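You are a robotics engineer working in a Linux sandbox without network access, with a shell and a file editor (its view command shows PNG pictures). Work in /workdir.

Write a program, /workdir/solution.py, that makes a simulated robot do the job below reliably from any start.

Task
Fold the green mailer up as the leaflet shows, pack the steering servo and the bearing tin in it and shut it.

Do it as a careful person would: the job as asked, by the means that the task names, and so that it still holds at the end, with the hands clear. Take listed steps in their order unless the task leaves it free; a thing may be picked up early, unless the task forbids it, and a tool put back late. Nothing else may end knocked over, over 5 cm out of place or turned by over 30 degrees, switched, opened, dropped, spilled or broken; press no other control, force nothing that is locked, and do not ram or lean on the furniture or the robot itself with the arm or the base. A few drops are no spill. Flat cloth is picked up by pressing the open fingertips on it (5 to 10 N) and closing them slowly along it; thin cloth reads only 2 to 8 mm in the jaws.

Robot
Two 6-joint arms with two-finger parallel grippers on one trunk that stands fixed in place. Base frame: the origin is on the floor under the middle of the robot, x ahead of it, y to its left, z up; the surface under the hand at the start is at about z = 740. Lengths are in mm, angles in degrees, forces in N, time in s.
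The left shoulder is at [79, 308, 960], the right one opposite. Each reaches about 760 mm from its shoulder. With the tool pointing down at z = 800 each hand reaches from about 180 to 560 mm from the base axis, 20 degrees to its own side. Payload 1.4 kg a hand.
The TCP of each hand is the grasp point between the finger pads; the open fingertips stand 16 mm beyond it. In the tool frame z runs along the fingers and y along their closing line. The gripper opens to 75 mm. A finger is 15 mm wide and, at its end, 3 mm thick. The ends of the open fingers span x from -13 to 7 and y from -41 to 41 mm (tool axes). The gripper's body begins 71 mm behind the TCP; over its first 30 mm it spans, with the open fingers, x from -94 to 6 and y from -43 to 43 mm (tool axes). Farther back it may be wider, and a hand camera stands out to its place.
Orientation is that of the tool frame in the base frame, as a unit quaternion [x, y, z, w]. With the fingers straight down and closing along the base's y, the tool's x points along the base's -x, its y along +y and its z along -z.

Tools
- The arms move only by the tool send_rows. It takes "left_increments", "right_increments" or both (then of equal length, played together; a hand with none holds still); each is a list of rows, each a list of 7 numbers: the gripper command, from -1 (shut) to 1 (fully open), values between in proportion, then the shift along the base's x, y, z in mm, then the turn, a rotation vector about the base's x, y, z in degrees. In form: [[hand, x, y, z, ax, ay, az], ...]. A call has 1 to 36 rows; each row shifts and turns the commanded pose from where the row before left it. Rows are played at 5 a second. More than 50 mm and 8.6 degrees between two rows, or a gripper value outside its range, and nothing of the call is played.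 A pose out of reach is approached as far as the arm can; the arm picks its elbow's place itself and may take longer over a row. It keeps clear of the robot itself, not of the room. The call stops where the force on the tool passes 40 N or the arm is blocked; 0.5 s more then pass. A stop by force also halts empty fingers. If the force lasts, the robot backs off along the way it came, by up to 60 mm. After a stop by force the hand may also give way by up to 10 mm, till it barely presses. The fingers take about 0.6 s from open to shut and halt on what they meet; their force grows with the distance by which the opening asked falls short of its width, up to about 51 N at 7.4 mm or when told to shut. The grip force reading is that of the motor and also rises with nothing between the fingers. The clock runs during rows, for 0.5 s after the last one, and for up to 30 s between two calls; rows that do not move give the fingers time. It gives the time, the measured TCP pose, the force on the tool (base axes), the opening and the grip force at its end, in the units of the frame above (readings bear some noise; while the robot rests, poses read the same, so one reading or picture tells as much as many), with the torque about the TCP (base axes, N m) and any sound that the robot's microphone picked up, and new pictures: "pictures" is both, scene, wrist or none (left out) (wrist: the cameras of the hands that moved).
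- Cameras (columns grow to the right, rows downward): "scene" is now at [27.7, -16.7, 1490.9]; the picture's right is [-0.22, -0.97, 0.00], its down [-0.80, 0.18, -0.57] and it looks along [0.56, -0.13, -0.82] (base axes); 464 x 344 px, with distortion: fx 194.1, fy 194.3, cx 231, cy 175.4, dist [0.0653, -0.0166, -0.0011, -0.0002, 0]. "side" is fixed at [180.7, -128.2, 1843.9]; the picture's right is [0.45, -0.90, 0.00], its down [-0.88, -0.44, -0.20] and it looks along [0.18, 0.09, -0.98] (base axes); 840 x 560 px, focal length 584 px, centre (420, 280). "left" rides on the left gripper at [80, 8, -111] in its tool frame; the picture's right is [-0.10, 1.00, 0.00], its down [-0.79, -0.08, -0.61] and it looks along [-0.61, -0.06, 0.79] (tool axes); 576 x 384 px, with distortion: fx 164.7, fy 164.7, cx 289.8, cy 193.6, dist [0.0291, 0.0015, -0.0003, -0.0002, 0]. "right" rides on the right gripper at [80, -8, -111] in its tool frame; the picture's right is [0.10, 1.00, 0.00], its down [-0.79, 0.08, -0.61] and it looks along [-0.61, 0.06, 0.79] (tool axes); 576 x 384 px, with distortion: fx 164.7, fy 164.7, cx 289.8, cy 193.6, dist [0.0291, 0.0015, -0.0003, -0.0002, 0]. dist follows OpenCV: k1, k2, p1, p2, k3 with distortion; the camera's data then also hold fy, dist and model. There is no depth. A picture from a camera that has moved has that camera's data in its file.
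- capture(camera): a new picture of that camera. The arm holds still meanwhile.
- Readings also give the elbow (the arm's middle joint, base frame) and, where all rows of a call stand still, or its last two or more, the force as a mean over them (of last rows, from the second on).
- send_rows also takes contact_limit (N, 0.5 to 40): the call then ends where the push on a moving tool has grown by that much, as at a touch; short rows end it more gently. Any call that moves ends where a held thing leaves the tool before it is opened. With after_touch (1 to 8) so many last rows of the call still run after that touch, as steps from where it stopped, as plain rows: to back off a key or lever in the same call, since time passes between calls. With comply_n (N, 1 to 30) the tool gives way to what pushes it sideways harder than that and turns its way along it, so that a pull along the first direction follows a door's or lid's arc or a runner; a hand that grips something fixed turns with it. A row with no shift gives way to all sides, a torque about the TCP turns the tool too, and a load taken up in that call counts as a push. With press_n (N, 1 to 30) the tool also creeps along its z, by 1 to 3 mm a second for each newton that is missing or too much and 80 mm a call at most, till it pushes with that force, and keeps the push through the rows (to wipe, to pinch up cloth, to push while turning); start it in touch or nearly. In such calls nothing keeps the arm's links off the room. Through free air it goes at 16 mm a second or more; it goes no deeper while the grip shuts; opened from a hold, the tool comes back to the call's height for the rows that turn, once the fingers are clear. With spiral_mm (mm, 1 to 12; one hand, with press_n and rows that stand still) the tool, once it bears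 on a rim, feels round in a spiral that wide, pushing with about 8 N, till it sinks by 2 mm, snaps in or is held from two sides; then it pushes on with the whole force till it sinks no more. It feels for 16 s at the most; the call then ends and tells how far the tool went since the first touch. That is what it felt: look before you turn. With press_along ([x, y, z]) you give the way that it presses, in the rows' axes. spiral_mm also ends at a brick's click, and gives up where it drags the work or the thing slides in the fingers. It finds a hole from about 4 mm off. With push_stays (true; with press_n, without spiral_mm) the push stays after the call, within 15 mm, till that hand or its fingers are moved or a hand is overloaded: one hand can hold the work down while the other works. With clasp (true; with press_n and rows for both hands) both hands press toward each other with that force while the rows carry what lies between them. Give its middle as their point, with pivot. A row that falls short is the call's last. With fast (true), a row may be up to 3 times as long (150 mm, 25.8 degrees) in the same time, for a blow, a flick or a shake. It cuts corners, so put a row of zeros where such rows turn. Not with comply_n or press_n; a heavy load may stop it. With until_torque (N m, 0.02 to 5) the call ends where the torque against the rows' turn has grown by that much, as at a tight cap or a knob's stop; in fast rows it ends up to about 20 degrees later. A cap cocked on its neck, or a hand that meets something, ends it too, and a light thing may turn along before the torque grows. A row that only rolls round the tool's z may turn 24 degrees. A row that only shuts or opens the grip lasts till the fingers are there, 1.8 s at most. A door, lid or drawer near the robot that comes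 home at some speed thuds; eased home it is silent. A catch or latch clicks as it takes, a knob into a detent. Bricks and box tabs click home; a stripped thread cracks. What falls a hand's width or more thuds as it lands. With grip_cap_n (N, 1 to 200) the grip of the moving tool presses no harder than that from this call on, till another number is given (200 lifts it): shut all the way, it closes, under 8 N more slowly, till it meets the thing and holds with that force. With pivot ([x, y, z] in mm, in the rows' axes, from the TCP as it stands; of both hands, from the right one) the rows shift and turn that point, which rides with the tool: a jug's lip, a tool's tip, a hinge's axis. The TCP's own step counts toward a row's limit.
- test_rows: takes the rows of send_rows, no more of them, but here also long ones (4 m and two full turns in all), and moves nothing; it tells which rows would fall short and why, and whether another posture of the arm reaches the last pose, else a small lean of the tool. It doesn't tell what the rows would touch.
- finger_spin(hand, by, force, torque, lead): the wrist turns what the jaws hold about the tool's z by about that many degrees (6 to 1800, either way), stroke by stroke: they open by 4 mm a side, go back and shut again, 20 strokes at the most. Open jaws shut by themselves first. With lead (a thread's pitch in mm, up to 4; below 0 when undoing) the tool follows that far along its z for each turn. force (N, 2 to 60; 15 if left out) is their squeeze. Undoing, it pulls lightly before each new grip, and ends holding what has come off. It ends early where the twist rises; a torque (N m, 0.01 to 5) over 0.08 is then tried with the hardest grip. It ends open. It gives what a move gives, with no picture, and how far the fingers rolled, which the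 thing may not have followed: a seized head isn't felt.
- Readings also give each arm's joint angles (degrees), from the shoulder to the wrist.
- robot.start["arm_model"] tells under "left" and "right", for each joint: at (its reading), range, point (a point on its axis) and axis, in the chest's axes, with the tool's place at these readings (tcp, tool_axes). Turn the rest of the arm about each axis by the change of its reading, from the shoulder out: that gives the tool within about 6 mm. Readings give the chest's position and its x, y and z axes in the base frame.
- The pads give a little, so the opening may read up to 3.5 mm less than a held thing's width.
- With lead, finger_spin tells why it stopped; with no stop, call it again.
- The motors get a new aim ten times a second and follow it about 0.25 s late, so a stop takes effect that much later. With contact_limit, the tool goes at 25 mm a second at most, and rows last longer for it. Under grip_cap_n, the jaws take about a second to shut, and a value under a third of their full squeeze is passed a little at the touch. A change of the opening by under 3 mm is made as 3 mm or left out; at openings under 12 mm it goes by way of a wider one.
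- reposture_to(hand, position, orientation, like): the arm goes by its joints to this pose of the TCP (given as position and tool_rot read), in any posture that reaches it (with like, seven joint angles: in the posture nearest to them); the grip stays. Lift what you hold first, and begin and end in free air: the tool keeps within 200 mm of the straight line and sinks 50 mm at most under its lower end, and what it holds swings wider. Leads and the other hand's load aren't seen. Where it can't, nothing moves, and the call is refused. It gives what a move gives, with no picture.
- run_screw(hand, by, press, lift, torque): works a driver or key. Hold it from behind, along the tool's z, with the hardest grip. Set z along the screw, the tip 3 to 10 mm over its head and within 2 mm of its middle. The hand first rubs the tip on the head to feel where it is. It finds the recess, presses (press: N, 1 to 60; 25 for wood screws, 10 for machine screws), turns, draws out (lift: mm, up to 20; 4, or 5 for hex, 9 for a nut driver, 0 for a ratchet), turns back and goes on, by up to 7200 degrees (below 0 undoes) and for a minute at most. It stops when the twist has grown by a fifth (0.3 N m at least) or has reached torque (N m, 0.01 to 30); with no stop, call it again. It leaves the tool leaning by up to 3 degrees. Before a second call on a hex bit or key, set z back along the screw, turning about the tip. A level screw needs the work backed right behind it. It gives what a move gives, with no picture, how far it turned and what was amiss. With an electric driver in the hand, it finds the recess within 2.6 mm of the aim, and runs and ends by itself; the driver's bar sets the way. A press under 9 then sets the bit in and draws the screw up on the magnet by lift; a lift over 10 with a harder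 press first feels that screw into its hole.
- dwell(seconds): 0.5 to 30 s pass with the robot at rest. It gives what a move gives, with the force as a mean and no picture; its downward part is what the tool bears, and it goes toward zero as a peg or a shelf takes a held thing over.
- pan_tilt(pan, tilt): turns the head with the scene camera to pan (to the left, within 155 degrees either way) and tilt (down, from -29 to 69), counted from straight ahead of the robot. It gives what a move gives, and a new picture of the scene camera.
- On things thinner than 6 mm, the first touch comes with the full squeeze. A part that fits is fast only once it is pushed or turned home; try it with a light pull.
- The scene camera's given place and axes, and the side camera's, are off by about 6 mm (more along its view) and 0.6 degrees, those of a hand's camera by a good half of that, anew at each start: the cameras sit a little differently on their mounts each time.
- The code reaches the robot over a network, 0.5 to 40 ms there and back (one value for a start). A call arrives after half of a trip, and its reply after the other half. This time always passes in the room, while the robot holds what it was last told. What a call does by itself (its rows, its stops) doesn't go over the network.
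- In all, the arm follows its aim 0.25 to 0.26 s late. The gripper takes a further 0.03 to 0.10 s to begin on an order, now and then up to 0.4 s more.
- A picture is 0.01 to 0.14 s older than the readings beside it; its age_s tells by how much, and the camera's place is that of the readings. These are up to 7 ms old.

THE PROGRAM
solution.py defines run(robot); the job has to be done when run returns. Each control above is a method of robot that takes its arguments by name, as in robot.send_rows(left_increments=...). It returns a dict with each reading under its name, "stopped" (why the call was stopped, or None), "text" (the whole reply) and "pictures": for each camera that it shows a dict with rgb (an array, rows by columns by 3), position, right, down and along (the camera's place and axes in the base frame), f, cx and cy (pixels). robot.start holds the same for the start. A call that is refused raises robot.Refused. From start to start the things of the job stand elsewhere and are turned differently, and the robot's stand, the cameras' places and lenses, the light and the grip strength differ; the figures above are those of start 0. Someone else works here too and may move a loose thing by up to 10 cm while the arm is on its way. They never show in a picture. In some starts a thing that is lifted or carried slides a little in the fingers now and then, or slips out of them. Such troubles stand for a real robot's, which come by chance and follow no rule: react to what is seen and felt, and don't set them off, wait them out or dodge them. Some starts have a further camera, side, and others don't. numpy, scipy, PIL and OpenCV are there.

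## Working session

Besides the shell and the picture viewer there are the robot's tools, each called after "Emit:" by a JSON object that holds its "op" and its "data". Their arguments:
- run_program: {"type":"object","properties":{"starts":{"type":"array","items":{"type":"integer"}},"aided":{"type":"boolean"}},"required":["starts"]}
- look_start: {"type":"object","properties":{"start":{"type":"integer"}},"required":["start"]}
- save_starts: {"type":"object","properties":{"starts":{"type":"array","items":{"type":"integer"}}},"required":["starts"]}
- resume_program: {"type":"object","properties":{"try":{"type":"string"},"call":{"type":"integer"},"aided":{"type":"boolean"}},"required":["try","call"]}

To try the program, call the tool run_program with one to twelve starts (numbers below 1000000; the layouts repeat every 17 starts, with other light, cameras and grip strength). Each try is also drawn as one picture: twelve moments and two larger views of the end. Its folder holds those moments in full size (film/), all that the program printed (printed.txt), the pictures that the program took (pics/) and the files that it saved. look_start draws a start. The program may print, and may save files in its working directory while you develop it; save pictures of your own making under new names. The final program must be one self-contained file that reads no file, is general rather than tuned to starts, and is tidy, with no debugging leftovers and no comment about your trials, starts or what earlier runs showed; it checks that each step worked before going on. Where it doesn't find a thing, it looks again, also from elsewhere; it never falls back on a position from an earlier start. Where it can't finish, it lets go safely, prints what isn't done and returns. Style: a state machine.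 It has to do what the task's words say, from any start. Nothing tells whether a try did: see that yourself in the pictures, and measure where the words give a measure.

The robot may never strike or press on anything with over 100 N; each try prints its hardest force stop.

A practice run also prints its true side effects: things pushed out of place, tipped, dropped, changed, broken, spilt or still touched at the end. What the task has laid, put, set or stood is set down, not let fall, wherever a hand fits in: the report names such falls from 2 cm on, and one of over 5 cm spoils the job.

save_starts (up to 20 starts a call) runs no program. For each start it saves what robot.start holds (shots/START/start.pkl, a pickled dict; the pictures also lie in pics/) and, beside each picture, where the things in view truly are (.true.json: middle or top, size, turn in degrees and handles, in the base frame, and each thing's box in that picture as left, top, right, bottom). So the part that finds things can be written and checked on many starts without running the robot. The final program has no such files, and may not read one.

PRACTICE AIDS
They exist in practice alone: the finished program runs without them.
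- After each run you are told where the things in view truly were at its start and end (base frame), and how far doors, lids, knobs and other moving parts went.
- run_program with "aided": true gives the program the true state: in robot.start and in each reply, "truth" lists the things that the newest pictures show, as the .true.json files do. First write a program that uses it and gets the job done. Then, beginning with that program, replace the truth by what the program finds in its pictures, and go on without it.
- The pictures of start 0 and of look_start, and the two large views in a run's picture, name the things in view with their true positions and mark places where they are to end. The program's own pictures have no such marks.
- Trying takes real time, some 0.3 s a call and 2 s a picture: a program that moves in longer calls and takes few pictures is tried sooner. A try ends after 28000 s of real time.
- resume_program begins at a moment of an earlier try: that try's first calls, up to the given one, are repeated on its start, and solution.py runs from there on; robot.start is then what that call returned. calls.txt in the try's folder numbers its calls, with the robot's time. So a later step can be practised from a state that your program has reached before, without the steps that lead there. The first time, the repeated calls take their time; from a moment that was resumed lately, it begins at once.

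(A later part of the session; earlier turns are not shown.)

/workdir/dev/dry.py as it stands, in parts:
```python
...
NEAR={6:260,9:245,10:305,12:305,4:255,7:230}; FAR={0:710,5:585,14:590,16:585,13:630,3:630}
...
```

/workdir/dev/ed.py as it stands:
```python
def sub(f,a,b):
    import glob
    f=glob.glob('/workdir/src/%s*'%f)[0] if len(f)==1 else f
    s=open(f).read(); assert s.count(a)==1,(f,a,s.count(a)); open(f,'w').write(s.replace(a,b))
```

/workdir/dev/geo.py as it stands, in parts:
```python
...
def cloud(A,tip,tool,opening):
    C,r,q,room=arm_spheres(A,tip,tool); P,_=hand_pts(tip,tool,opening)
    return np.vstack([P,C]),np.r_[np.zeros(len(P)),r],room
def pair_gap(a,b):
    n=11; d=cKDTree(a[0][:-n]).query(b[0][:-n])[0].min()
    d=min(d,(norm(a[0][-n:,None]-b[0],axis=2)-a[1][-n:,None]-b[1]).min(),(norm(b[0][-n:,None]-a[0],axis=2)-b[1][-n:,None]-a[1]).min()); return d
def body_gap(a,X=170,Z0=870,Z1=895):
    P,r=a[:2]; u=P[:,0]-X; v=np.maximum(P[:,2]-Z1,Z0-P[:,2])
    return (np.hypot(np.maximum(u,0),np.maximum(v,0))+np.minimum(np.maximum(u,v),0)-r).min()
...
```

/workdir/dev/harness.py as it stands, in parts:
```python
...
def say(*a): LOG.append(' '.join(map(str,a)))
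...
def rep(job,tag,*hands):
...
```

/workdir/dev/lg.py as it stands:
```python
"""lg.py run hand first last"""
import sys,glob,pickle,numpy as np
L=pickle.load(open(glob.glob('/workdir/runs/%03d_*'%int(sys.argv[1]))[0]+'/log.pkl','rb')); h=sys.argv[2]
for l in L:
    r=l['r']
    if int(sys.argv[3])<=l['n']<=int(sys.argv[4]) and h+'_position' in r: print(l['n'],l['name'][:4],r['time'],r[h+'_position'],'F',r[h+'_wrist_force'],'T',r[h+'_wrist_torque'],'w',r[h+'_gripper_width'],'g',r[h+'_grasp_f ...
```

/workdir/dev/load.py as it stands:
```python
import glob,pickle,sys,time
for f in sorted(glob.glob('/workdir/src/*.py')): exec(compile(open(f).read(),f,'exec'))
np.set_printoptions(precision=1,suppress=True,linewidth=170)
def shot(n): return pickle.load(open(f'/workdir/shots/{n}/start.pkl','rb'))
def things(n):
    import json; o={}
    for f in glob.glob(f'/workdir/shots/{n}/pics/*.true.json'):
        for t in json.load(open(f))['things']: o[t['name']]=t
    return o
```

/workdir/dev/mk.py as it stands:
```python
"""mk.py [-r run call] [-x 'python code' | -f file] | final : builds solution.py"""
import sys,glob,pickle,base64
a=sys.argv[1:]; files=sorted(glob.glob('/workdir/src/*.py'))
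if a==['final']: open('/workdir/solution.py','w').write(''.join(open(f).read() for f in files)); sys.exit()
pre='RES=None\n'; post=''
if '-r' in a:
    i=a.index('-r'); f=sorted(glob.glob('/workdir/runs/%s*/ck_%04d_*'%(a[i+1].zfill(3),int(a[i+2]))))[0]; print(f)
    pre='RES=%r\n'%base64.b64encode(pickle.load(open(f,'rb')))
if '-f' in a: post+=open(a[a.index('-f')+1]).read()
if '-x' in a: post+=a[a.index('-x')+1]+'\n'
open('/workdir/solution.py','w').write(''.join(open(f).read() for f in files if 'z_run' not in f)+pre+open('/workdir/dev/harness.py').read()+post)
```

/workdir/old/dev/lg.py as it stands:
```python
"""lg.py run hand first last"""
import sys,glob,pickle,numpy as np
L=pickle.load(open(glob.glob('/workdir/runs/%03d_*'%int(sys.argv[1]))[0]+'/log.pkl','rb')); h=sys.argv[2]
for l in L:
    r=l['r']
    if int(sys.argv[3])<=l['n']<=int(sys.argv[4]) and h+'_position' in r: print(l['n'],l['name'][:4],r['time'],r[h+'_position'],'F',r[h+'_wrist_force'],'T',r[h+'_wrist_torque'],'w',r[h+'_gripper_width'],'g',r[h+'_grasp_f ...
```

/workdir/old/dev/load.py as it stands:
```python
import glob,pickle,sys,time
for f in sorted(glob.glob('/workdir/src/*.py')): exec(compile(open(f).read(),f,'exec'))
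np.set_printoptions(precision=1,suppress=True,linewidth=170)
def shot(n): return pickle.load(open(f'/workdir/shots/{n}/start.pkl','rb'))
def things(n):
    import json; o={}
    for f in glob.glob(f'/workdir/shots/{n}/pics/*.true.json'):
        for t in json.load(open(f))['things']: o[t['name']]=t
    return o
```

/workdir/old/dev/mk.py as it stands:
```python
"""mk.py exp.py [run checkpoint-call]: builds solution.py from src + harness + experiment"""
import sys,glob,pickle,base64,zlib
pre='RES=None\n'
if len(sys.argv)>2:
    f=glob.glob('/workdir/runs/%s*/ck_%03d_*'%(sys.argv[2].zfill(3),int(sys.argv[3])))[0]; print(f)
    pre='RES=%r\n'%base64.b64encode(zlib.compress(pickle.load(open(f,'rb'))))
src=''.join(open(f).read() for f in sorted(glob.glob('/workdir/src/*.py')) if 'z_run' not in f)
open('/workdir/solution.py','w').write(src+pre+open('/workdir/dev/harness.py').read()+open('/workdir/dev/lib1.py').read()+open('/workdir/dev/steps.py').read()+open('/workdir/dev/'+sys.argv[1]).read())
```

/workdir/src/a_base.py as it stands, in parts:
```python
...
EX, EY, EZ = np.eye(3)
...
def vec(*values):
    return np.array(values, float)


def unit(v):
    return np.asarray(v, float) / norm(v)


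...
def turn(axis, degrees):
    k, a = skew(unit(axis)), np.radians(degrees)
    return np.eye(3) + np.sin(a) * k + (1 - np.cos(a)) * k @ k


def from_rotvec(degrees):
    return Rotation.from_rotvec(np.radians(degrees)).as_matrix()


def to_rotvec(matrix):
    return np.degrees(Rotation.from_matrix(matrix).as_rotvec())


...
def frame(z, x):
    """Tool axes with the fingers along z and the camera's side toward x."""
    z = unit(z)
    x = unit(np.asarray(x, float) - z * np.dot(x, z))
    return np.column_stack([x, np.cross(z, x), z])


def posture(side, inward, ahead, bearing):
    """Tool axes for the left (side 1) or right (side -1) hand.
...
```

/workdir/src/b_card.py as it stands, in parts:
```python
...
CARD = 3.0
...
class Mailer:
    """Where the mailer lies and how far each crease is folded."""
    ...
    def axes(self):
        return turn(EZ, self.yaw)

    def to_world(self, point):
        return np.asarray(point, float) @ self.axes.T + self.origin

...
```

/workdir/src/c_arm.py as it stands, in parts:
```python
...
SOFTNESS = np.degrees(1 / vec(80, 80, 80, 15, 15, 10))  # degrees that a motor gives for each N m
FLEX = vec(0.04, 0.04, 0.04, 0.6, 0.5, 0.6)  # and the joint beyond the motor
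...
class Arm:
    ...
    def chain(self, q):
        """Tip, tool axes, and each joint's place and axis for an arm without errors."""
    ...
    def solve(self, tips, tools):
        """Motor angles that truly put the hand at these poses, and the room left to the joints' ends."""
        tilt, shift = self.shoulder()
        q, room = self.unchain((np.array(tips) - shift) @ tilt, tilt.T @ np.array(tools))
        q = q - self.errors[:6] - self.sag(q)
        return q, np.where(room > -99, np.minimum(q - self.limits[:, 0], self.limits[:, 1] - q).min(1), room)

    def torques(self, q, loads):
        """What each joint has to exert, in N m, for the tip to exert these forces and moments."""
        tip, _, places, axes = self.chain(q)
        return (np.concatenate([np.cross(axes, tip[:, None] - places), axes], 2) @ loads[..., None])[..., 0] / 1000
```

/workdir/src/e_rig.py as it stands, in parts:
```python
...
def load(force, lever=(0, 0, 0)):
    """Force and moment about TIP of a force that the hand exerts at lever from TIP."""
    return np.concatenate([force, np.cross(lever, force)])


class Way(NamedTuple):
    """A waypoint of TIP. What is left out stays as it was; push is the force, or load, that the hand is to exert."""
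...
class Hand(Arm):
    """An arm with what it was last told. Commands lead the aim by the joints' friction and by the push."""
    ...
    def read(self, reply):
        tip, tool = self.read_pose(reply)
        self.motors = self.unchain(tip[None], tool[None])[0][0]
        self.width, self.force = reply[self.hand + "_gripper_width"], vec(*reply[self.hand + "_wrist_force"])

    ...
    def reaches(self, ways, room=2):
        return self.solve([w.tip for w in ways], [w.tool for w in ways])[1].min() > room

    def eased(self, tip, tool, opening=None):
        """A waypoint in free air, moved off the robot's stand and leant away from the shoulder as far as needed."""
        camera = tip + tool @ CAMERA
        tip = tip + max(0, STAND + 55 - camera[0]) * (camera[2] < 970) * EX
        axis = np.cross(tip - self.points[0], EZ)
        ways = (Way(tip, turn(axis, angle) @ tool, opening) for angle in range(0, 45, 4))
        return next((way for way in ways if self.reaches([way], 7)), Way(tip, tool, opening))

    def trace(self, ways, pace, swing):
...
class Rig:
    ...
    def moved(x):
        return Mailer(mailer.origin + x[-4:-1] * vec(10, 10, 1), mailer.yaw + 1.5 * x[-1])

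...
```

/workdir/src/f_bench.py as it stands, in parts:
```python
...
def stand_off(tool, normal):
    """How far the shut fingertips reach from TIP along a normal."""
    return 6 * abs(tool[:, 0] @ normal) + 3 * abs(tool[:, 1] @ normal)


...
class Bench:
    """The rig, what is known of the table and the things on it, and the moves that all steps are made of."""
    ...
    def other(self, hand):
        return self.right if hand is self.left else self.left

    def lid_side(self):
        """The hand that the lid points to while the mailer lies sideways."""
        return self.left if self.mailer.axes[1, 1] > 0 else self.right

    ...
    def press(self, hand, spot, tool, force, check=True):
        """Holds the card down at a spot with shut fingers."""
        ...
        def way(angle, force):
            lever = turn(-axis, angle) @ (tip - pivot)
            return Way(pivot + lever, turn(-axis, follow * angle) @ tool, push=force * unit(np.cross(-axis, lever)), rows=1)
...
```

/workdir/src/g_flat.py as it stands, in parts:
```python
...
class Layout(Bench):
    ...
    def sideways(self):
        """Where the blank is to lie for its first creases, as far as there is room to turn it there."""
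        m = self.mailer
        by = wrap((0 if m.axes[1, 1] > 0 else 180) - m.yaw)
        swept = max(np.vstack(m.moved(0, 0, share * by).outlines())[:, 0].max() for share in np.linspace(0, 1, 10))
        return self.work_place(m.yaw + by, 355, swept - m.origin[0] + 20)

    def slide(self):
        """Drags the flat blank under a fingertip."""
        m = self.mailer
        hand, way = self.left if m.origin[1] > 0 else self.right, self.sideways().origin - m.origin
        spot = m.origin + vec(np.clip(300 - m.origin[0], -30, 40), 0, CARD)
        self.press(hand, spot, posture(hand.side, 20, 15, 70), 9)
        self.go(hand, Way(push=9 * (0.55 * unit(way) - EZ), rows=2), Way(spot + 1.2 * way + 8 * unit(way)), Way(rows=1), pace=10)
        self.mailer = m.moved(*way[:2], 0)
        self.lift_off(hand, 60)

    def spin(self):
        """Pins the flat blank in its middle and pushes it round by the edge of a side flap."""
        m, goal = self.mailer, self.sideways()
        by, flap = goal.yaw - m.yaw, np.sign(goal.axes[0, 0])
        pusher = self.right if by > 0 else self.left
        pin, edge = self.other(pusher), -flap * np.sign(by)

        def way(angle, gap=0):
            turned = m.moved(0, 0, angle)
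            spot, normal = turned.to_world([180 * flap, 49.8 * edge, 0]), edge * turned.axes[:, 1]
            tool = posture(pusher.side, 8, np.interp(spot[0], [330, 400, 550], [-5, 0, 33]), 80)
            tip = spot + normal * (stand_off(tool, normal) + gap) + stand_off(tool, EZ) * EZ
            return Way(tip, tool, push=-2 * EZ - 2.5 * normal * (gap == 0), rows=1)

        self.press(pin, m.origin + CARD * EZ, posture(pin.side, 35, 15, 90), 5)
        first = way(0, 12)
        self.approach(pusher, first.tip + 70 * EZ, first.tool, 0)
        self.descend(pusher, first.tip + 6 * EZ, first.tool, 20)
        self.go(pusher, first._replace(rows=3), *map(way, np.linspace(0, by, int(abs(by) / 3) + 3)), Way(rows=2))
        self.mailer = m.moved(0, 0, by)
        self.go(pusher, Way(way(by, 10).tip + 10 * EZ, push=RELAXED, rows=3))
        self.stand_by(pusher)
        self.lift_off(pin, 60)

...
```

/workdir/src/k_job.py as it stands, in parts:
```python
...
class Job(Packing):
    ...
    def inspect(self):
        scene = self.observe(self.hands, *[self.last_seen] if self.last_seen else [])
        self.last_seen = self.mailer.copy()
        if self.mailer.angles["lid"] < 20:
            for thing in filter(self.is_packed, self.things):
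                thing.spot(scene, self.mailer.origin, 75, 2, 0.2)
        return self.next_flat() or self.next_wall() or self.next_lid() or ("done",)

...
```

Emit:
{"op": "run_program", "data": {"starts": [15], "aided": true}}

```text
start 15: the program ran to its end; ended at 312 s after 162 calls; force stops 0; side effects: px mailer is still touched; picture: runs/054_start15/film.png
truly, at the start (base frame, mm): green mailer middle [364.0, -44.0, 741.0], turned -73.0 degrees; steering servo middle [481.0, 223.0, 750.0], turned -75.0 degrees; green mailer inside top [367.0, -43.0, 743.0], turned -73.0 degrees; bearing tin middle [467.0, -410.0, 748.0], turned -74.0 degrees; green mailer left outer wall middle [328.0, 71.0, 741.0], turned to -0.0 degrees (shut 90.0, open 0.0); green mailer left wall top middle [318.0, 102.0, 741.0], turned to 0.0 degrees (shut 90.0, open 0.0); green mailer left inner wall middle [308.0, 133.0, 741.0], turned to 0.0 degrees (shut 90.0, open 0.0); green mailer left back ear middle [409.0, 86.0, 741.0], turned to 0.0 degrees (shut 90.0, open 0.0); green mailer left front ear middle [252.0, 37.0, 741.0], turned to -0.0 degrees (shut 90.0, open 0.0); green mailer back wall middle [443.0, -19.0, 741.0], turned to -0.0 degrees (shut 90.0, open 0.0); green mailer front wall middle [284.0, -69.0, 741.0], turned to 0.0 degrees (shut 90.0, open 0.0); green mailer left lid wing middle [492.0, 102.0, 741.0], turned to 0.0 degrees (shut 90.0, open 0.0); green mailer lid middle [521.0, 5.0, 741.0], turned to -0.0 degrees (shut 90.0, open 0.0); green mailer right outer wall middle [400.0, -159.0, 741.0], turned to -0.0 degrees (shut 90.0, open 0.0); green mailer right back ear middle [475.0, -126.0, 741.0], turned to 0.0 degrees (shut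 90.0, open 0.0); green mailer right front ear middle [318.0, -175.0, 741.0], turned to -0.0 degrees (shut 90.0, open 0.0)
truly, at the end (base frame, mm): green mailer middle [378.0, -10.0, 741.0], turned -55.0 degrees; green mailer inside top [382.0, -8.0, 743.0], turned -55.0 degrees; bearing tin middle [467.0, -410.0, 748.0], turned -74.0 degrees; green mailer right inner wall middle [485.0, -162.0, 742.0], turned to 0.1 degrees (shut 90.0, open 0.0); green mailer right wall top middle [467.0, -136.0, 742.0], turned to -0.1 degrees (shut 90.0, open 0.0); green mailer right front ear middle [375.0, -148.0, 742.0], turned to 0.0 degrees (shut 90.0, open 0.0); green mailer right outer wall middle [448.0, -109.0, 742.0], turned to 0.1 degrees (shut 90.0, open 0.0); green mailer back wall middle [447.0, 38.0, 741.0], turned to -0.0 degrees (shut 90.0, open 0.0); green mailer front wall middle [310.0, -58.0, 742.0], turned to 0.1 degrees (shut 90.0, open 0.0); green mailer left outer wall middle [309.0, 88.0, 742.0], turned to 0.0 degrees (shut 90.0, open 0.0); green mailer left back ear middle [382.0, 128.0, 742.0], turned to 0.2 degrees (shut 90.0, open 0.0); green mailer left front ear middle [247.0, 33.0, 742.0], turned to 0.2 degrees (shut 90.0, open 0.0); green mailer left wall top middle [290.0, 115.0, 742.0], turned to -0.0 degrees (shut 90.0, open 0.0); green mailer right back ear middle [509.0, -54.0, 742.0], turned to 0.0 degrees (shut 90.0, open 0.0); green mailer lid middle [514.0, 85.0, 742.0], turned to 0.0 degrees (shut 90.0, open 0.0); green mailer left inner wall middle [272.0, 142.0, 742.0], turned to -0.0 degrees (shut 90.0, open 0.0)
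truly, parts that move: green mailer left outer wall turns from 90 (shut) to 0 (open) degrees: -0 at the start, -0 to 0.3 on the way, 0 at the end; green mailer left wall top turns from 90 (shut) to 0 (open) degrees: 0 at the start, 0 to 0 on the way, -0 at the end; green mailer left inner wall turns from 90 (shut) to 0 (open) degrees: 0 at the start, 0 to 0 on the way, -0 at the end; green mailer left back ear turns from 90 (shut) to 0 (open) degrees: 0 at the start, 0 to 0.3 on the way, 0.2 at the end; green mailer left front ear turns from 90 (shut) to 0 (open) degrees: -0 at the start, -0 to 0.2 on the way, 0.2 at the end; green mailer back wall turns from 90 (shut) to 0 (open) degrees: -0 at the start, -0 to 0.1 on the way, -0 at the end; green mailer front wall turns from 90 (shut) to 0 (open) degrees: 0 at the start, 0 to 0.1 on the way, 0.1 at the end; green mailer left lid wing turns from 90 (shut) to 0 (open) degrees: 0 at the start, 0 to 0 on the way, 0 at the end
162 END recover
```

```bash
cd /workdir; cat runs/054*/log.txt | cut -c1-200
```

```text
0 learn
    spot 42 steer 600 0.71 (470,224) e(-11,1) -1
    spot 42 beari 600 0.67 (458,-408) e(-9,2)
    table 195.0 690.0
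    gauge [-9.2  3.1  0.5] 0.4
     (355,-41) -73 e(0,0) 0.0 
     (355,-40) -72 e(0,0) 0.1 
46 clear steering servo
    spot 52 steer 10 0.83 (470,230) e(-2,4) -1
    spot 56 steer 10 0.83 (470,229) e(-2,3) -1
     (355,-40) -72 e(1,1) 0.1 
66 slide
     (357,-16) -74 e(1,0) -0.3 
78 spin
     (365,-15) -67 e(1,1) -0.8 
96 spin
     (371,-17) -61 e(2,1) -0.3 
118 slide
     (362,-6) -62 e(1,1) 0.1 
129 spin
     (370,-6) -55 e(1,1) -0.5 
148 spin
    159 spin>go_ in row 23 (right hand): the arm was blocked (hand on something outside);
  !! 159 spin: stopped in row 23 (right hand): the arm was blocked (hand on something outside); the commanded pose is now the measured one
159 recover
  !! 160 recover: the left hand can't reach [349. 440. 920.]
160 recover
  !! 161 recover: the left hand can't reach [349. 440. 920.]
161 recover
  !! 162 recover: the left hand can't reach [349. 440. 920.]
162 END recover
```

```bash
cd /workdir; python3 dev/lg.py 54 right 78 93 | cut -c1-120; python3 dev/mk.py -r 54 78 -x "
def experiment(job):
    import types
    go=Bench.go
    def g(job,hand,*w,**o):
        if len(w)>15:
            for i in range(0,16,2): go(job,hand,*w[i:i+2],Way(rows=1),**o); rep(job,'s%d'%i,*job.hands)
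            raise SystemError
        go(job,hand,*w,**o)
    Bench.go=g
    job.spin()
"
```

```text
79 send 138.6 [337.2, -241.8, 889.5] F [-3.4, 0.6, -0.3] T [-0.09, -0.06, 0.02] w 0.0 g 43.8 {} 
81 send 140.4 [337.3, -241.8, 889.6] F [-2.7, 0.4, -0.1] T [-0.11, -0.04, 0.0] w 0.0 g 43.7 {} 
82 send 141.2 [337.4, -241.8, 889.6] F [-3.6, 1.8, -0.4] T [-0.05, -0.04, -0.01] w 0.0 g 43.6 {} 
83 send 142.1 [337.5, -241.8, 889.7] F [-2.6, 0.3, -0.8] T [-0.05, -0.02, 0.03] w 0.0 g 43.9 {} 
84 send 143.1 [337.6, -241.9, 889.7] F [-3.2, 1.6, -0.8] T [-0.08, -0.06, 0.02] w 0.0 g 44.1 {} 
85 send 144.6 [337.7, -241.9, 889.8] F [-2.1, 1.1, -0.2] T [-0.06, -0.04, 0.01] w 0.0 g 44.0 {} 
86 send 148.6 [349.3, -202.3, 830.3] F [1.0, -0.5, 1.8] T [0.03, 0.04, 0.04] w 0.0 g 43.8 {} 
87 send 150.5 [350.5, -201.0, 767.2] F [-0.4, -0.3, 3.1] T [0.0, 0.04, 0.07] w 0.0 g 43.6 {} 
88 send 151.3 [349.4, -201.3, 766.2] F [-0.4, -1.8, 1.9] T [0.03, -0.01, 0.09] w 0.0 g 43.1 {} 
89 send 158.2 [512.2, -75.3, 770.2] F [-6.3, -6.3, 5.1] T [0.1, -0.04, 0.12] w 0.0 g 43.4 {} 
90 send 159.4 [522.0, -76.1, 775.4] F [4.2, 4.6, -2.2] T [-0.05, 0.09, -0.02] w 0.0 g 43.2 {} 
91 send 164.5 [339.5, -259.1, 890.4] F [1.4, 0.6, 1.1] T [-0.07, -0.04, 0.02] w 0.0 g 43.9 {} 
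92 send 166.7 [339.0, -258.8, 889.6] F [1.1, -0.3, 0.9] T [-0.07, -0.05, 0.04] w 0.0 g 43.5 {} 
93 send 172.3 [337.5, -258.9, 889.5] F [4.9, 0.3, -0.3] T [-0.03, 0.04, -0.05] w 0.0 g 43.7 {} 
/workdir/runs/054_start15/ck_0078_spin.pkl
```

Emit:
{"op": "resume_program", "data": {"try": "054_start15", "call": 78, "aided": true}}

```text
start 15: the program ran to its end; ended at 158 s after 34 calls; force stops 0; side effects: px mailer is still touched; picture: runs/055_start15/film.png
truly, at the start (base frame, mm): green mailer middle [364.0, -44.0, 741.0], turned -73.0 degrees; steering servo middle [481.0, 223.0, 750.0], turned -75.0 degrees; green mailer inside top [367.0, -43.0, 743.0], turned -73.0 degrees; bearing tin middle [467.0, -410.0, 748.0], turned -74.0 degrees; green mailer left outer wall middle [328.0, 71.0, 741.0], turned to -0.0 degrees (shut 90.0, open 0.0); green mailer left wall top middle [318.0, 102.0, 741.0], turned to 0.0 degrees (shut 90.0, open 0.0); green mailer left inner wall middle [308.0, 133.0, 741.0], turned to 0.0 degrees (shut 90.0, open 0.0); green mailer left back ear middle [409.0, 86.0, 741.0], turned to 0.0 degrees (shut 90.0, open 0.0); green mailer left front ear middle [252.0, 37.0, 741.0], turned to -0.0 degrees (shut 90.0, open 0.0); green mailer back wall middle [443.0, -19.0, 741.0], turned to -0.0 degrees (shut 90.0, open 0.0); green mailer front wall middle [284.0, -69.0, 741.0], turned to 0.0 degrees (shut 90.0, open 0.0); green mailer left lid wing middle [492.0, 102.0, 741.0], turned to 0.0 degrees (shut 90.0, open 0.0); green mailer lid middle [521.0, 5.0, 741.0], turned to -0.0 degrees (shut 90.0, open 0.0); green mailer right outer wall middle [400.0, -159.0, 741.0], turned to -0.0 degrees (shut 90.0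, open 0.0); green mailer right back ear middle [475.0, -126.0, 741.0], turned to 0.0 degrees (shut 90.0, open 0.0); green mailer right front ear middle [318.0, -175.0, 741.0], turned to -0.0 degrees (shut 90.0, open 0.0)
truly, at the end (base frame, mm): green mailer middle [368.0, -20.0, 741.0], turned -71.0 degrees; green mailer inside top [372.0, -19.0, 743.0], turned -71.0 degrees; bearing tin middle [467.0, -410.0, 748.0], turned -74.0 degrees; green mailer right back ear middle [482.0, -99.0, 742.0], turned to 0.0 degrees (shut 90.0, open 0.0); green mailer right wall top middle [418.0, -165.0, 742.0], turned to -0.1 degrees (shut 90.0, open 0.0); green mailer right inner wall middle [429.0, -196.0, 742.0], turned to 0.1 degrees (shut 90.0, open 0.0); green mailer right outer wall middle [408.0, -134.0, 742.0], turned to 0.0 degrees (shut 90.0, open 0.0); green mailer back wall middle [448.0, 7.0, 741.0], turned to 0.0 degrees (shut 90.0, open 0.0); green mailer front wall middle [290.0, -47.0, 742.0], turned to 0.1 degrees (shut 90.0, open 0.0); green mailer left outer wall middle [329.0, 94.0, 742.0], turned to 0.1 degrees (shut 90.0, open 0.0); green mailer right lid wing middle [558.0, -62.0, 742.0], turned to 0.0 degrees (shut 90.0, open 0.0); green mailer left back ear middle [410.0, 112.0, 742.0], turned to 0.0 degrees (shut 90.0, open 0.0); green mailer left front ear middle [255.0, 58.0, 742.0], turned to 0.0 degrees (shut 90.0, open 0.0); green mailer left wall top middle [319.0, 125.0, 742.0], turned to -0.0 degrees (shut 90.0, open 0.0); green mailer right front ear middle [327.0, -152.0, 742.0], turned to 0.0 degrees (shut 90.0, open 0.0); green mailer lid middle [525.0, 34.0, 742.0], turned to 0.0 degrees (shut 90.0, open 0.0)
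truly, parts that move: green mailer left outer wall turns from 90 (shut) to 0 (open) degrees: -0 at the start, -0 to 0.3 on the way, 0.1 at the end; green mailer left wall top turns from 90 (shut) to 0 (open) degrees: 0 at the start, 0 to 0 on the way, -0 at the end; green mailer left inner wall turns from 90 (shut) to 0 (open) degrees: 0 at the start, 0 to 0 on the way, -0 at the end; green mailer left back ear turns from 90 (shut) to 0 (open) degrees: 0 at the start, 0 to 0 on the way, 0 at the end; green mailer left front ear turns from 90 (shut) to 0 (open) degrees: -0 at the start, -0 to -0 on the way, 0 at the end; green mailer back wall turns from 90 (shut) to 0 (open) degrees: -0 at the start, -0 to 0.1 on the way, 0 at the end; green mailer front wall turns from 90 (shut) to 0 (open) degrees: 0 at the start, 0 to 0.1 on the way, 0.1 at the end; green mailer left lid wing turns from 90 (shut) to 0 (open) degrees: 0 at the start, 0 to 0 on the way, 0 at the end
in spin
    self.go(pusher, first._replace(rows=3), *map(way, np.linspace(0, by, int(abs(by) / 3) + 3)), Way(rows=2))
    ~~~~~~~^^^^^^^^^^^^^^^^^^^^^^^^^^^^^^^^^^^^^^^^^^^^^^^^^^^^^^^^^^^^^^^^^^^^^^^^^^^^^^^^^^^^^^^^^^^^^^^^^^
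  File "solution.py", line 1777, in g
    raise SystemError
SystemError
```

```bash
cd /workdir; cat runs/055*/log.txt | cut -c1-200 | head -9
```

```text
      91 s0  L(3,1,7) e(3,1,4) r(0,-1,-0) F(-1,-1,8) w0 R(180,-45,3) e(-0,10,2) r(1,-0,0) F(0,-3,1) w0 (366,-19) -74 t0
      94 s2  L(3,2,7) e(3,2,4) r(0,-1,-0) F(-2,-1,8) w0 R(184,-28,3) e(-1,10,2) r(1,-0,1) F(-0,-4,2) w0 (366,-20) -73 t0
      97 s4  L(3,2,7) e(3,2,4) r(-0,-1,-0) F(-1,-1,8) w0 R(187,-11,3) e(-1,9,3) r(1,-0,1) F(-0,-5,2) w0 (366,-20) -73 t0
      100 s6  L(3,2,7) e(3,2,4) r(-0,-1,-0) F(-1,-0,8) w0 R(187,5,3) e(-2,7,2) r(1,0,0) F(0,-5,3) w0 (367,-20) -72 t0
      103 s8  L(3,2,7) e(3,2,4) r(0,-1,-0) F(-1,0,7) w0 R(185,24,3) e(-3,7,2) r(1,0,-0) F(1,-6,3) w0 (367,-20) -72 t0
      106 s10  L(3,2,7) e(3,2,4) r(0,-1,-0) F(-2,0,7) w0 R(183,42,3) e(-2,6,2) r(1,1,0) F(2,-4,1) w0 (368,-20) -71 t0
      109 s12  L(4,2,7) e(4,2,4) r(0,-1,-0) F(-1,0,8) w0 R(175,60,3) e(-5,6,2) r(1,1,0) F(2,-5,2) w0 (368,-20) -71 t0
      112 s14  L(4,3,7) e(4,3,4) r(0,-1,-0) F(-1,-1,8) w0 R(166,78,4) e(-8,7,2) r(1,1,1) F(1,-5,2) w0 (368,-20) -71 t0
Traceback (most recent call last):
```

```bash
cd /workdir; python3 - <<'E'
exec(open('/workdir/dev/ed.py').read())
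sub('g',"push=-2 * EZ - 2.5 * normal * (gap == 0)","push=-4 * EZ - 3 * normal * (gap == 0)")
sub('g',"""        self.go(pusher, first._replace(rows=3), *map(way, np.linspace(0, by, int(abs(by) / 3) + 3)), Way(rows=2))""",
"""        self.go(pusher, first._replace(rows=3), Way(rows=3), way(0)._replace(rows=3))
        self.go(pusher, *map(way, np.linspace(0, by, int(abs(by) / 3) + 3)), Way(rows=2))""")
E
cat > tmp/x1.py <<'E'
def experiment(job):
    go=Bench.go
    def g(job,hand,*w,**o):
        if len(w)>15:
            rep(job,'s',*job.hands)
            for i in range(0,len(w),5): go(job,hand,*w[i:i+5],Way(rows=1),**o); rep(job,'s%d'%i,*job.hands)
        else: go(job,hand,*w,**o)
    Bench.go=g
    job.spin(); job.inspect(); say('end')
E
python3 dev/mk.py -r 54 78 -f tmp/x1.py
```

```text
/workdir/runs/054_start15/ck_0078_spin.pkl
```

Emit:
{"op": "resume_program", "data": {"try": "054_start15", "call": 78, "aided": true}}

```text
start 15: the program ran to its end; ended at 162 s after 29 calls; force stops 0; side effects: px mailer is still touched; picture: runs/056_start15/film.png
truly, at the start (base frame, mm): green mailer middle [364.0, -44.0, 741.0], turned -73.0 degrees; steering servo middle [481.0, 223.0, 750.0], turned -75.0 degrees; green mailer inside top [367.0, -43.0, 743.0], turned -73.0 degrees; bearing tin middle [467.0, -410.0, 748.0], turned -74.0 degrees; green mailer left outer wall middle [328.0, 71.0, 741.0], turned to -0.0 degrees (shut 90.0, open 0.0); green mailer left wall top middle [318.0, 102.0, 741.0], turned to 0.0 degrees (shut 90.0, open 0.0); green mailer left inner wall middle [308.0, 133.0, 741.0], turned to 0.0 degrees (shut 90.0, open 0.0); green mailer left back ear middle [409.0, 86.0, 741.0], turned to 0.0 degrees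 (shut 90.0, open 0.0); green mailer left front ear middle [252.0, 37.0, 741.0], turned to -0.0 degrees (shut 90.0, open 0.0); green mailer back wall middle [443.0, -19.0, 741.0], turned to -0.0 degrees (shut 90.0, open 0.0); green mailer front wall middle [284.0, -69.0, 741.0], turned to 0.0 degrees (shut 90.0, open 0.0); green mailer left lid wing middle [492.0, 102.0, 741.0], turned to 0.0 degrees (shut 90.0, open 0.0); green mailer lid middle [521.0, 5.0, 741.0], turned to -0.0 degrees (shut 90.0, open 0.0); green mailer right outer wall middle [400.0, -159.0, 741.0], turned to -0.0 degrees (shut 90.0, open 0.0); green mailer right back ear middle [475.0, -126.0, 741.0], turned to 0.0 degrees (shut 90.0, open 0.0); green mailer right front ear middle [318.0, -175.0, 741.0], turned to -0.0 degrees (shut 90.0, open 0.0)
truly, at the end (base frame, mm): green mailer middle [376.0, -19.0, 741.0], turned -62.0 degrees; green mailer inside top [379.0, -17.0, 743.0], turned -62.0 degrees; bearing tin middle [467.0, -410.0, 748.0], turned -74.0 degrees; green mailer right inner wall middle [463.0, -183.0, 742.0], turned to 0.0 degrees (shut 90.0, open 0.0); green mailer right wall top middle [448.0, -155.0, 742.0], turned to -0.0 degrees (shut 90.0, open 0.0); green mailer right front ear middle [356.0, -156.0, 742.0], turned to 0.0 degrees (shut 90.0, open 0.0); green mailer right outer wall middle [432.0, -126.0, 742.0], turned to 0.0 degrees (shut 90.0, open 0.0); green mailer front wall middle [302.0, -58.0, 742.0], turned to 0.1 degrees (shut 90.0, open 0.0); green mailer back wall middle [450.0, 20.0, 741.0], turned to 0.0 degrees (shut 90.0, open 0.0); green mailer left outer wall middle [319.0, 87.0, 741.0], turned to 0.0 degrees (shut 90.0, open 0.0); green mailer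 left front ear middle [251.0, 40.0, 742.0], turned to 0.0 degrees (shut 90.0, open 0.0); green mailer left back ear middle [396.0, 118.0, 742.0], turned to 0.1 degrees (shut 90.0, open 0.0); green mailer left wall top middle [304.0, 116.0, 742.0], turned to -0.0 degrees (shut 90.0, open 0.0); green mailer right back ear middle [501.0, -79.0, 742.0], turned to 0.0 degrees (shut 90.0, open 0.0); green mailer lid middle [522.0, 59.0, 741.0], turned to -0.0 degrees (shut 90.0, open 0.0); green mailer left inner wall middle [289.0, 145.0, 742.0], turned to -0.0 degrees (shut 90.0, open 0.0)
truly, parts that move: green mailer left outer wall turns from 90 (shut) to 0 (open) degrees: -0 at the start, -0 to 0.2 on the way, 0 at the end; green mailer left wall top turns from 90 (shut) to 0 (open) degrees: 0 at the start, 0 to 0 on the way, -0 at the end; green mailer left inner wall turns from 90 (shut) to 0 (open) degrees: 0 at the start, 0 to 0 on the way, -0 at the end; green mailer left back ear turns from 90 (shut) to 0 (open) degrees: 0 at the start, 0 to 0.1 on the way, 0.1 at the end; green mailer left front ear turns from 90 (shut) to 0 (open) degrees: -0 at the start, -0 to -0 on the way, 0 at the end; green mailer back wall turns from 90 (shut) to 0 (open) degrees: -0 at the start, -0 to -0 on the way, 0 at the end; green mailer front wall turns from 90 (shut) to 0 (open) degrees: 0 at the start, 0 to 0.1 on the way, 0.1 at the end; green mailer left lid wing turns from 90 (shut) to 0 (open) degrees: 0 at the start, 0 to 0 on the way, 0 at the end
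ion.py", line 751, in play
    self.take(reply)
    ~~~~~~~~~^^^^^^^
  File "solution.py", line 729, in take
    raise Trouble(reply["stopped"] or short[0])
<run_path>.Trouble: stopped in row 6 (right hand): the arm was blocked (hand on something outside); the commanded pose is now the measured one
```

```bash
cd /workdir; cat runs/056*/log.txt | cut -c1-200 | head -12
```

```text
      94 s  L(5,3,7) e(4,3,4) r(0,-1,-0) F(-1,-1,6) w0 R(182,-52,1) e(2,3,0) r(0,-1,1) F(-0,-4,2) w0 (366,-20) -73 t0
      97 s0  L(5,6,7) e(5,6,4) r(1,-1,-0) F(0,-0,5) w0 R(189,-18,-0) e(1,2,-1) r(0,-0,1) F(0,-5,3) w0 (374,-20) -65 t0
      100 s5  L(6,6,7) e(6,6,4) r(1,-2,-0) F(-0,-1,5) w0 R(191,-8,-1) e(4,-34,-2) r(-7,-1,-1) F(1,-8,9) w0 (376,-19) -62 t0
      103 s10  L(6,6,7) e(6,6,4) r(1,-2,-0) F(1,-0,5) w0 R(192,-5,-2) e(17,-77,-4) r(-15,-5,-3) F(2,-16,17) w0 (376,-19) -62 t0
      106 s15  L(6,6,7) e(6,6,4) r(1,-2,-0) F(2,1,6) w0 R(192,-3,-1) e(41,-115,-3) r(-23,-10,-4) F(6,-20,24) w0 (376,-19) -62 t0
    107 spin>g>go_ in row 6 (right hand): the arm was blocked (hand on something outside); 
Traceback (most recent call last):
  File "solution.py", line 1763, in run
    if 'experiment' in globals(): experiment(job)
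                                  ~~~~~~~~~~^^^^^
  File "solution.py", line 1779, in experiment
    job.spin(); job.inspect(); say('end')
```

```bash
cd /workdir; cat > tmp/p6.py <<'E'
exec(open('/workdir/dev/load.py').read()); exec(open('/workdir/dev/geo.py').read())
s=shot(15); L,R=Hand('left',s),Hand('right',s)
def ev(h,tip,tool,push=(0,0,0),op=0):
    q,room=h.solve([tip],[tool]); qc=q+(SOFTNESS+FLEX)*h.torques(q,load(push)[None]); tc,Rc=[a[0] for a in h.chain(qc)[:2]]
    J=np.array([h.torques(q,load(e)[None])[0] for e in np.eye(3)]); C=J@np.diag(np.radians(SOFTNESS+FLEX))@J.T*1000
    return cloud(h,tc,Rc,op),room[0],C
def sprag(C,d,mu=.9): return 1-mu*(C[2]@d)/C[2,2]
for xc in (295,355):
  pin,_,_=ev(R,vec(xc,0,743),posture(-1,35,15,90),(0,0,-5))
  for name,own,n in (('flap',(-180,50),(0,-1)),('wing',(129,176),(-1,0))):
    for be in (0,45,90):
      o=''
      for yaw in (-90,-70,-50,-30,-10,0):
        m=Mailer([xc,0,740],yaw); p=m.to_world([*own,1]); d=m.axes@vec(*n,0); v=unit(np.cross(EZ,p-m.origin))
        a=unit((p-L.points[0])*vec(1,1,0)); r=norm((p-L.points[0])[:2]); lam=np.interp(r,[330,480,640],[0,15,38])
        tool=frame(a*np.tan(np.radians(lam))-EZ,turn(EZ,-be)@-a)
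        c,room,C=ev(L,p,tool,5*d-3*EZ); o+=' | %4.0f %4.0f %3.0f %4.1f'%(pair_gap(c,pin),body_gap(c),room,sprag(C,v))
      print(xc,name,'%2d'%be,o)
p=vec(400,-170,741); c,room,C=ev(R,p,posture(-1,8,0,80)); print(sprag(C,vec(.9,.4,0)),C)
E
python3 tmp/p6.py
```

```text
295 flap  0  |  107   45  57  1.5 |   83   -8  45  1.4 |   44  -11  34  1.2 |   12  -14  32  0.9 |   20  -32  40  0.7 |   34  -30  47  0.6
295 flap 45  |   59   90  58  1.7 |   58   39  42  1.7 |   42    9  32  1.6 |   31  -35  30  1.2 |   52  -31  38  0.7 |   60  -30  44  0.5
295 flap 90  |   64   79  36  2.0 |   59   29  35  2.2 |   51  -17  25  2.0 |   56  -35  23  1.1 |   38  -32  31  0.2 |   11  -31  37  0.1
295 wing  0  |   24  140  53  1.1 |   48  158  56  1.3 |   83  177  59  1.4 |  117  163  55  1.6 |  127  132  55  1.7 |  131  111  54  1.7
295 wing 45  |   21  135  56  1.1 |   61  155  58  1.2 |  102  174  62  1.4 |  114  188  58  1.6 |  105  175  57  1.7 |   98  151  56  1.7
295 wing 90  |    2  126  32  1.1 |   43  148  33  1.3 |   68  166  33  1.4 |   67  179  33  1.6 |   76  171  34  1.8 |   85  150  35  1.9
355 flap  0  |  108   96  54  1.6 |   87   43  57  1.4 |   52   -7  47  1.3 |   13  -12  42  1.0 |    4  -10  47  0.7 |   19  -10  52  0.6
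355 flap 45  |   59  137  56  1.7 |   55   88  57  1.7 |   41   49  44  1.6 |   14   21  39  1.3 |   49  -25  44  0.8 |   45  -31  49  0.6
355 flap 90  |   65  134  35  2.0 |   57   78  36  2.0 |   41   28  37  1.9 |   58   -9  32  1.3 |   53  -33  37  0.5 |   27  -32  37  0.3
355 wing  0  |   23  125  45  1.1 |   51  144  49  1.2 |   76  165  54  1.4 |  111  185  60  1.5 |  123  176  55  1.7 |  128  155  55  1.7
355 wing 45  |   -3  128  49  1.0 |   41  146  52  1.2 |   84  167  56  1.3 |  107  186  62  1.5 |  100  198  57  1.7 |   93  193  57  1.7
355 wing 90  |  -22  130  32  1.1 |   23  149  32  1.2 |   67  168  32  1.3 |   70  183  33  1.5 |   74  192  34  1.7 |   83  190  34  1.8
0.18598792557046162 [[7.8 1.4 1.8]
 [1.4 5.  0.6]
 [1.8 0.6 2. ]]
```

```bash
cd /workdir; cat >> tmp/p6.py <<'E'
print(); res=[]
for pi,pa,pb in [(35,15,90),(45,0,90),(45,0,50),(35,0,70),(35,0,40),(25,0,60),(40,-8,60),(30,-8,60)]:
  for be in (-40,-20,0):
    w=[999]*5
    for xc in (295,355,380):
      pin,rp,_=ev(R,vec(xc,0,743),posture(-1,pi,pa,pb),(0,0,-5))
      for yaw in (-90,-70,-30,0):
        m=Mailer([xc,0,740],yaw); p=m.to_world([129,176,1]); d=m.axes@vec(-1,0,0); v=unit(np.cross(EZ,p-m.origin))
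        a=unit((p-L.points[0])*vec(1,1,0)); r=norm((p-L.points[0])[:2]); lam=np.interp(r,[330,480,640],[5,15,38])
        tool=frame(a*np.tan(np.radians(lam))-EZ,turn(EZ,-be)@-a)
        c,room,C=ev(L,p,tool,5*d-3*EZ); w=np.minimum(w,[pair_gap(c,pin),min(body_gap(pin),body_gap(c)),rp,room,sprag(C,v)])
    res.append((min(w[0]-45,w[1]-25,w[2]-5),pi,pa,pb,be,w))
for r in sorted(res,key=lambda r:-r[0])[:8]: print(r[1:])
E
python3 tmp/p6.py | tail -8
```

```text
(35, 15, 90, 0, array([15. , 49.6, 36.7, 26.6,  1. ]))
(45, 0, 90, 0, array([11. , 71.7, 38.9, 26.6,  1. ]))
(35, 15, 90, -20, array([ 4.1, 49.6, 36.7, 30.9,  1.1]))
(35, 0, 70, -40, array([ 2.6, 79.7, 48.9, 38.7,  1.1]))
(35, 15, 90, -40, array([ 2.3, 49.6, 36.7, 38.7,  1.1]))
(45, 0, 90, -40, array([ 1.7, 71.7, 38.9, 38.7,  1.1]))
(45, 0, 50, 0, array([ 1.7, 71.7, 43.9, 26.6,  1. ]))
(45, 0, 90, -20, array([ 1.6, 71.7, 38.9, 30.9,  1.1]))
```

```bash
cd /workdir; python3 - <<'E'
exec(open('/workdir/dev/ed.py').read())
s=open('src/g_flat.py').read(); a=s.index('    def spin(self)'); b=s.index('        self.press(pin')
s=s[:a]+'''    def spin(self):
        """Pins the flat blank in its middle and draws it round by the edge of a side flap or of a wing.

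        The fingertip always trails toward its own shoulder, since it jams on the table when it leads."""
        m, goal = self.mailer, self.sideways()
        by = goal.yaw - m.yaw
        hand = self.left if by > 0 else self.right
        pin, edge, outward, bearing = self.other(hand), vec(-180 * hand.side, 50, 0), EY, 0
        if abs(by) > 65:
            by, bearing = by - 56 * hand.side, 45
        elif hand is self.lid_side():
            edge, outward = vec(129 * hand.side, 176, 0), hand.side * EX

        def way(angle, gap=0):
            turned = m.moved(0, 0, angle)
            spot, normal = turned.to_world(edge), turned.axes @ outward
            reach = (spot - hand.points[0]) * vec(1, 1, 0)
            slope = np.interp(norm(reach), [330, 480, 640], [0.1, 0.27, 0.78])
            tool = frame(slope * unit(reach) - EZ, turn(EZ, -hand.side * bearing) @ -reach)
            tip = spot + normal * (stand_off(tool, normal) + gap) + stand_off(tool, EZ) * EZ
            return Way(tip, tool, push=-5 * EZ - 4 * normal * (gap == 0), rows=1)

'''+s[b:].replace('pusher','hand')
open('src/g_flat.py','w').write(s)
sub('g',"Way(spot + 1.2 * way + 8 * unit(way))","Way(spot + 1.4 * way + 10 * unit(way))")
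sub('e','''        axis = np.cross(tip - self.points[0], EZ)
        ways = (Way(tip, turn(axis, angle) @ tool, opening) for angle in range(0, 45, 4))
        return next((way for way in ways if self.reaches([way], 7)), Way(tip, tool, opening))
''','''        reach = (tip - self.points[0]) * vec(1, 1, 0)
        to_easiest = to_rotvec(frame(unit(reach) * norm(reach / 620) ** 2 - EZ, -reach) @ tool.T)
        tools = [turn(np.cross(reach, EZ), angle) @ tool for angle in range(0, 25, 4)]
        tools += [from_rotvec(share * to_easiest) @ tool for share in np.linspace(0.1, 1, 10)]
        room = self.solve([tip] * len(tools), tools)[1]
        return Way(tip, tools[np.minimum(room, 7).argmax()], opening)
''')
sub('e',"moved off the robot's stand and leant away from the shoulder as far as needed","moved off the robot's stand and turned as far as the arm needs to reach it")
sub('dev/dry.py',"NEAR=","job_=None; NEAR=")
E
(python3 dev/dry.py "[5,9,12]" crack_front > tmp/d1.txt 2>&1 &  python3 dev/dry.py "[7,8,14,16]" crack_front > tmp/d2.txt 2>&1; wait); cut -c1-200 tmp/d1.txt tmp/d2.txt
python3 dev/mk.py -r 54 78 -x "STOP=lambda job: job.tries['recover',]>=2"
```

```text
5 learn clear clear slide spin spin slide crack_front
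9 learn clear clear slide spin spin crack_front
12 learn clear clear slide spin spin crack_front
  spin:107 R.body 5@11/14#5
  spin:109 R.body 10@0/3#5
  spin>stand_by>withdraw:52 R.body 23@0/21#5
  slide:76 L.body 19@22/24#9; R.body 23@17/19#12
  slide>lift_off:105 L.body 15@6/8#9
{'clear': (499, 380)}
7 learn clear slide spin crack_front
8 learn clear slide spin spin crack_front
14 learn clear clear spin slide crack_front
16 learn clear clear slide spin slide crack_front
  park>withdraw:52 R.J4 2@0/13#8
  slide>lift_off:105 L.body 21@6/8#7
  spin>descend:91 R.leaflet 9@5/7#16
  spin:106 R.leaflet 8@2/9#16
  spin:107 R.leaflet 9@5/24#16
{'clear': (499, 380)}
/workdir/runs/054_start15/ck_0078_spin.pkl
```

```bash
cd /workdir; python3 - <<'E'
exec(open('/workdir/dev/ed.py').read())
sub('g',"vec(-180 * hand.side, 50, 0)","vec(-170 * hand.side, 50, 0)")
sub('g',"""        if abs(by) > 65:
            by, bearing = by - 56 * hand.side, 45""","""        if abs(by) > 69:
            by, bearing = by - 61 * hand.side, 45""")
sub('g',"""        spot = m.origin + vec(np.clip(300 - m.origin[0], -30, 40), 0, CARD)
""","""        stroke = 1.4 * way + 10 * unit(way)  # the fingertip slips as it drags
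        spot = m.origin + vec(np.clip(330 - m.origin[0] - min(stroke[0], 0), -30, 40), 0, CARD)
""")
sub('g',"Way(spot + 1.4 * way + 10 * unit(way))","Way(spot + stroke)")
E
python3 dev/mk.py -r 54 78 -x "STOP=lambda job: job.tries['recover',]>=2"
```

```text
/workdir/runs/054_start15/ck_0078_spin.pkl
```

Emit:
{"op": "resume_program", "data": {"try": "054_start15", "call": 78, "aided": true}}

```text
start 15: the program ran to its end; ended at 242 s after 51 calls; force stops 0; side effects: none; picture: runs/057_start15/film.png
truly, at the start (base frame, mm): green mailer middle [364.0, -44.0, 741.0], turned -73.0 degrees; steering servo middle [481.0, 223.0, 750.0], turned -75.0 degrees; green mailer inside top [367.0, -43.0, 743.0], turned -73.0 degrees; bearing tin middle [467.0, -410.0, 748.0], turned -74.0 degrees; green mailer left outer wall middle [328.0, 71.0, 741.0], turned to -0.0 degrees (shut 90.0, open 0.0); green mailer left wall top middle [318.0, 102.0, 741.0], turned to 0.0 degrees (shut 90.0, open 0.0); green mailer left inner wall middle [308.0, 133.0, 741.0], turned to 0.0 degrees (shut 90.0, open 0.0); green mailer left back ear middle [409.0, 86.0, 741.0], turned to 0.0 degrees (shut 90.0, open 0.0); green mailer left front ear middle [252.0, 37.0, 741.0], turned to -0.0 degrees (shut 90.0, open 0.0); green mailer back wall middle [443.0, -19.0, 741.0], turned to -0.0 degrees (shut 90.0, open 0.0); green mailer front wall middle [284.0, -69.0, 741.0], turned to 0.0 degrees (shut 90.0, open 0.0); green mailer left lid wing middle [492.0, 102.0, 741.0], turned to 0.0 degrees (shut 90.0, open 0.0); green mailer lid middle [521.0, 5.0, 741.0], turned to -0.0 degrees (shut 90.0, open 0.0); green mailer right outer wall middle [400.0,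 -159.0, 741.0], turned to -0.0 degrees (shut 90.0, open 0.0); green mailer right back ear middle [475.0, -126.0, 741.0], turned to 0.0 degrees (shut 90.0, open 0.0); green mailer right front ear middle [318.0, -175.0, 741.0], turned to -0.0 degrees (shut 90.0, open 0.0)
truly, at the end (base frame, mm): green mailer middle [339.0, -10.0, 741.0], turned -9.0 degrees; steering servo middle [415.0, 457.0, 750.0], turned 2.0 degrees; green mailer inside top [340.0, -6.0, 743.0], turned -9.0 degrees; bearing tin middle [467.0, -410.0, 748.0], turned -74.0 degrees; green mailer tuck flap middle [377.0, 231.0, 742.0], turned to 0.1 degrees (shut 90.0, open 0.0); green mailer left lid wing middle [265.0, 169.0, 742.0], turned to 0.1 degrees (shut 90.0, open 0.0); green mailer lid middle [365.0, 153.0, 742.0], turned to -0.0 degrees (shut 90.0, open 0.0); green mailer left back ear middle [242.0, 88.0, 742.0], turned to 0.2 degrees (shut 90.0, open 0.0); green mailer front wall middle [326.0, -92.0, 742.0], turned to 0.2 degrees (shut 90.0, open 0.0); green mailer left front ear middle [217.0, -74.0, 742.0], turned to 0.1 degrees (shut 90.0, open 0.0); green mailer right lid wing middle [465.0, 138.0, 742.0], turned to -0.0 degrees (shut 90.0, open 0.0); green mailer back wall middle [352.0, 73.0, 742.0], turned to 0.0 degrees (shut 90.0, open 0.0); green mailer right front ear middle [436.0, -108.0, 742.0], turned to 0.1 degrees (shut 90.0, open 0.0)
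truly, parts that move: green mailer left outer wall turns from 90 (shut) to 0 (open) degrees: -0 at the start, -0 to 0.4 on the way, 0 at the end; green mailer left wall top turns from 90 (shut) to 0 (open) degrees: 0 at the start, -0.1 to 0 on the way, -0.1 at the end; green mailer left inner wall turns from 90 (shut) to 0 (open) degrees: 0 at the start, 0 to 0.1 on the way, 0.1 at the end; green mailer left back ear turns from 90 (shut) to 0 (open) degrees: 0 at the start, 0 to 0.2 on the way, 0.2 at the end; green mailer left front ear turns from 90 (shut) to 0 (open) degrees: -0 at the start, -0 to 0.1 on the way, 0.1 at the end; green mailer back wall turns from 90 (shut) to 0 (open) degrees: -0 at the start, -0 to -0 on the way, 0 at the end; green mailer front wall turns from 90 (shut) to 0 (open) degrees: 0 at the start, 0 to 0.2 on the way, 0.2 at the end; green mailer left lid wing turns from 90 (shut) to 0 (open) degrees: 0 at the start, 0 to 0.1 on the way, 0.1 at the end
129 END inspect
```

```bash
cd /workdir; cat runs/057*/log.txt | cut -c1-200
```

```text
78 spin
     (353,-15) -64 e(1,1) -0.3 
96 spin
     (330,-6) -9 e(0,1) -0.2  tL=-0(+72)
115 slide
  !! 117 slide: the mailer has moved
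117 recover
     (330,-6) -9 e(0,1) -0.2  tL=-0(+66)
124 slide
  !! 126 slide: the mailer has moved
126 recover
129 END inspect
```

```bash
cd /workdir; python3 dev/reobs.py 57 115 117
```

```text
115 observe 3.4s share 0.996 [0.4 1.3 0. ] -0.2 score-truth 1268 tL=-0(+72)
117 confirm [ -6. -16.   0.] 4.8 gain 3252 of 97797
```

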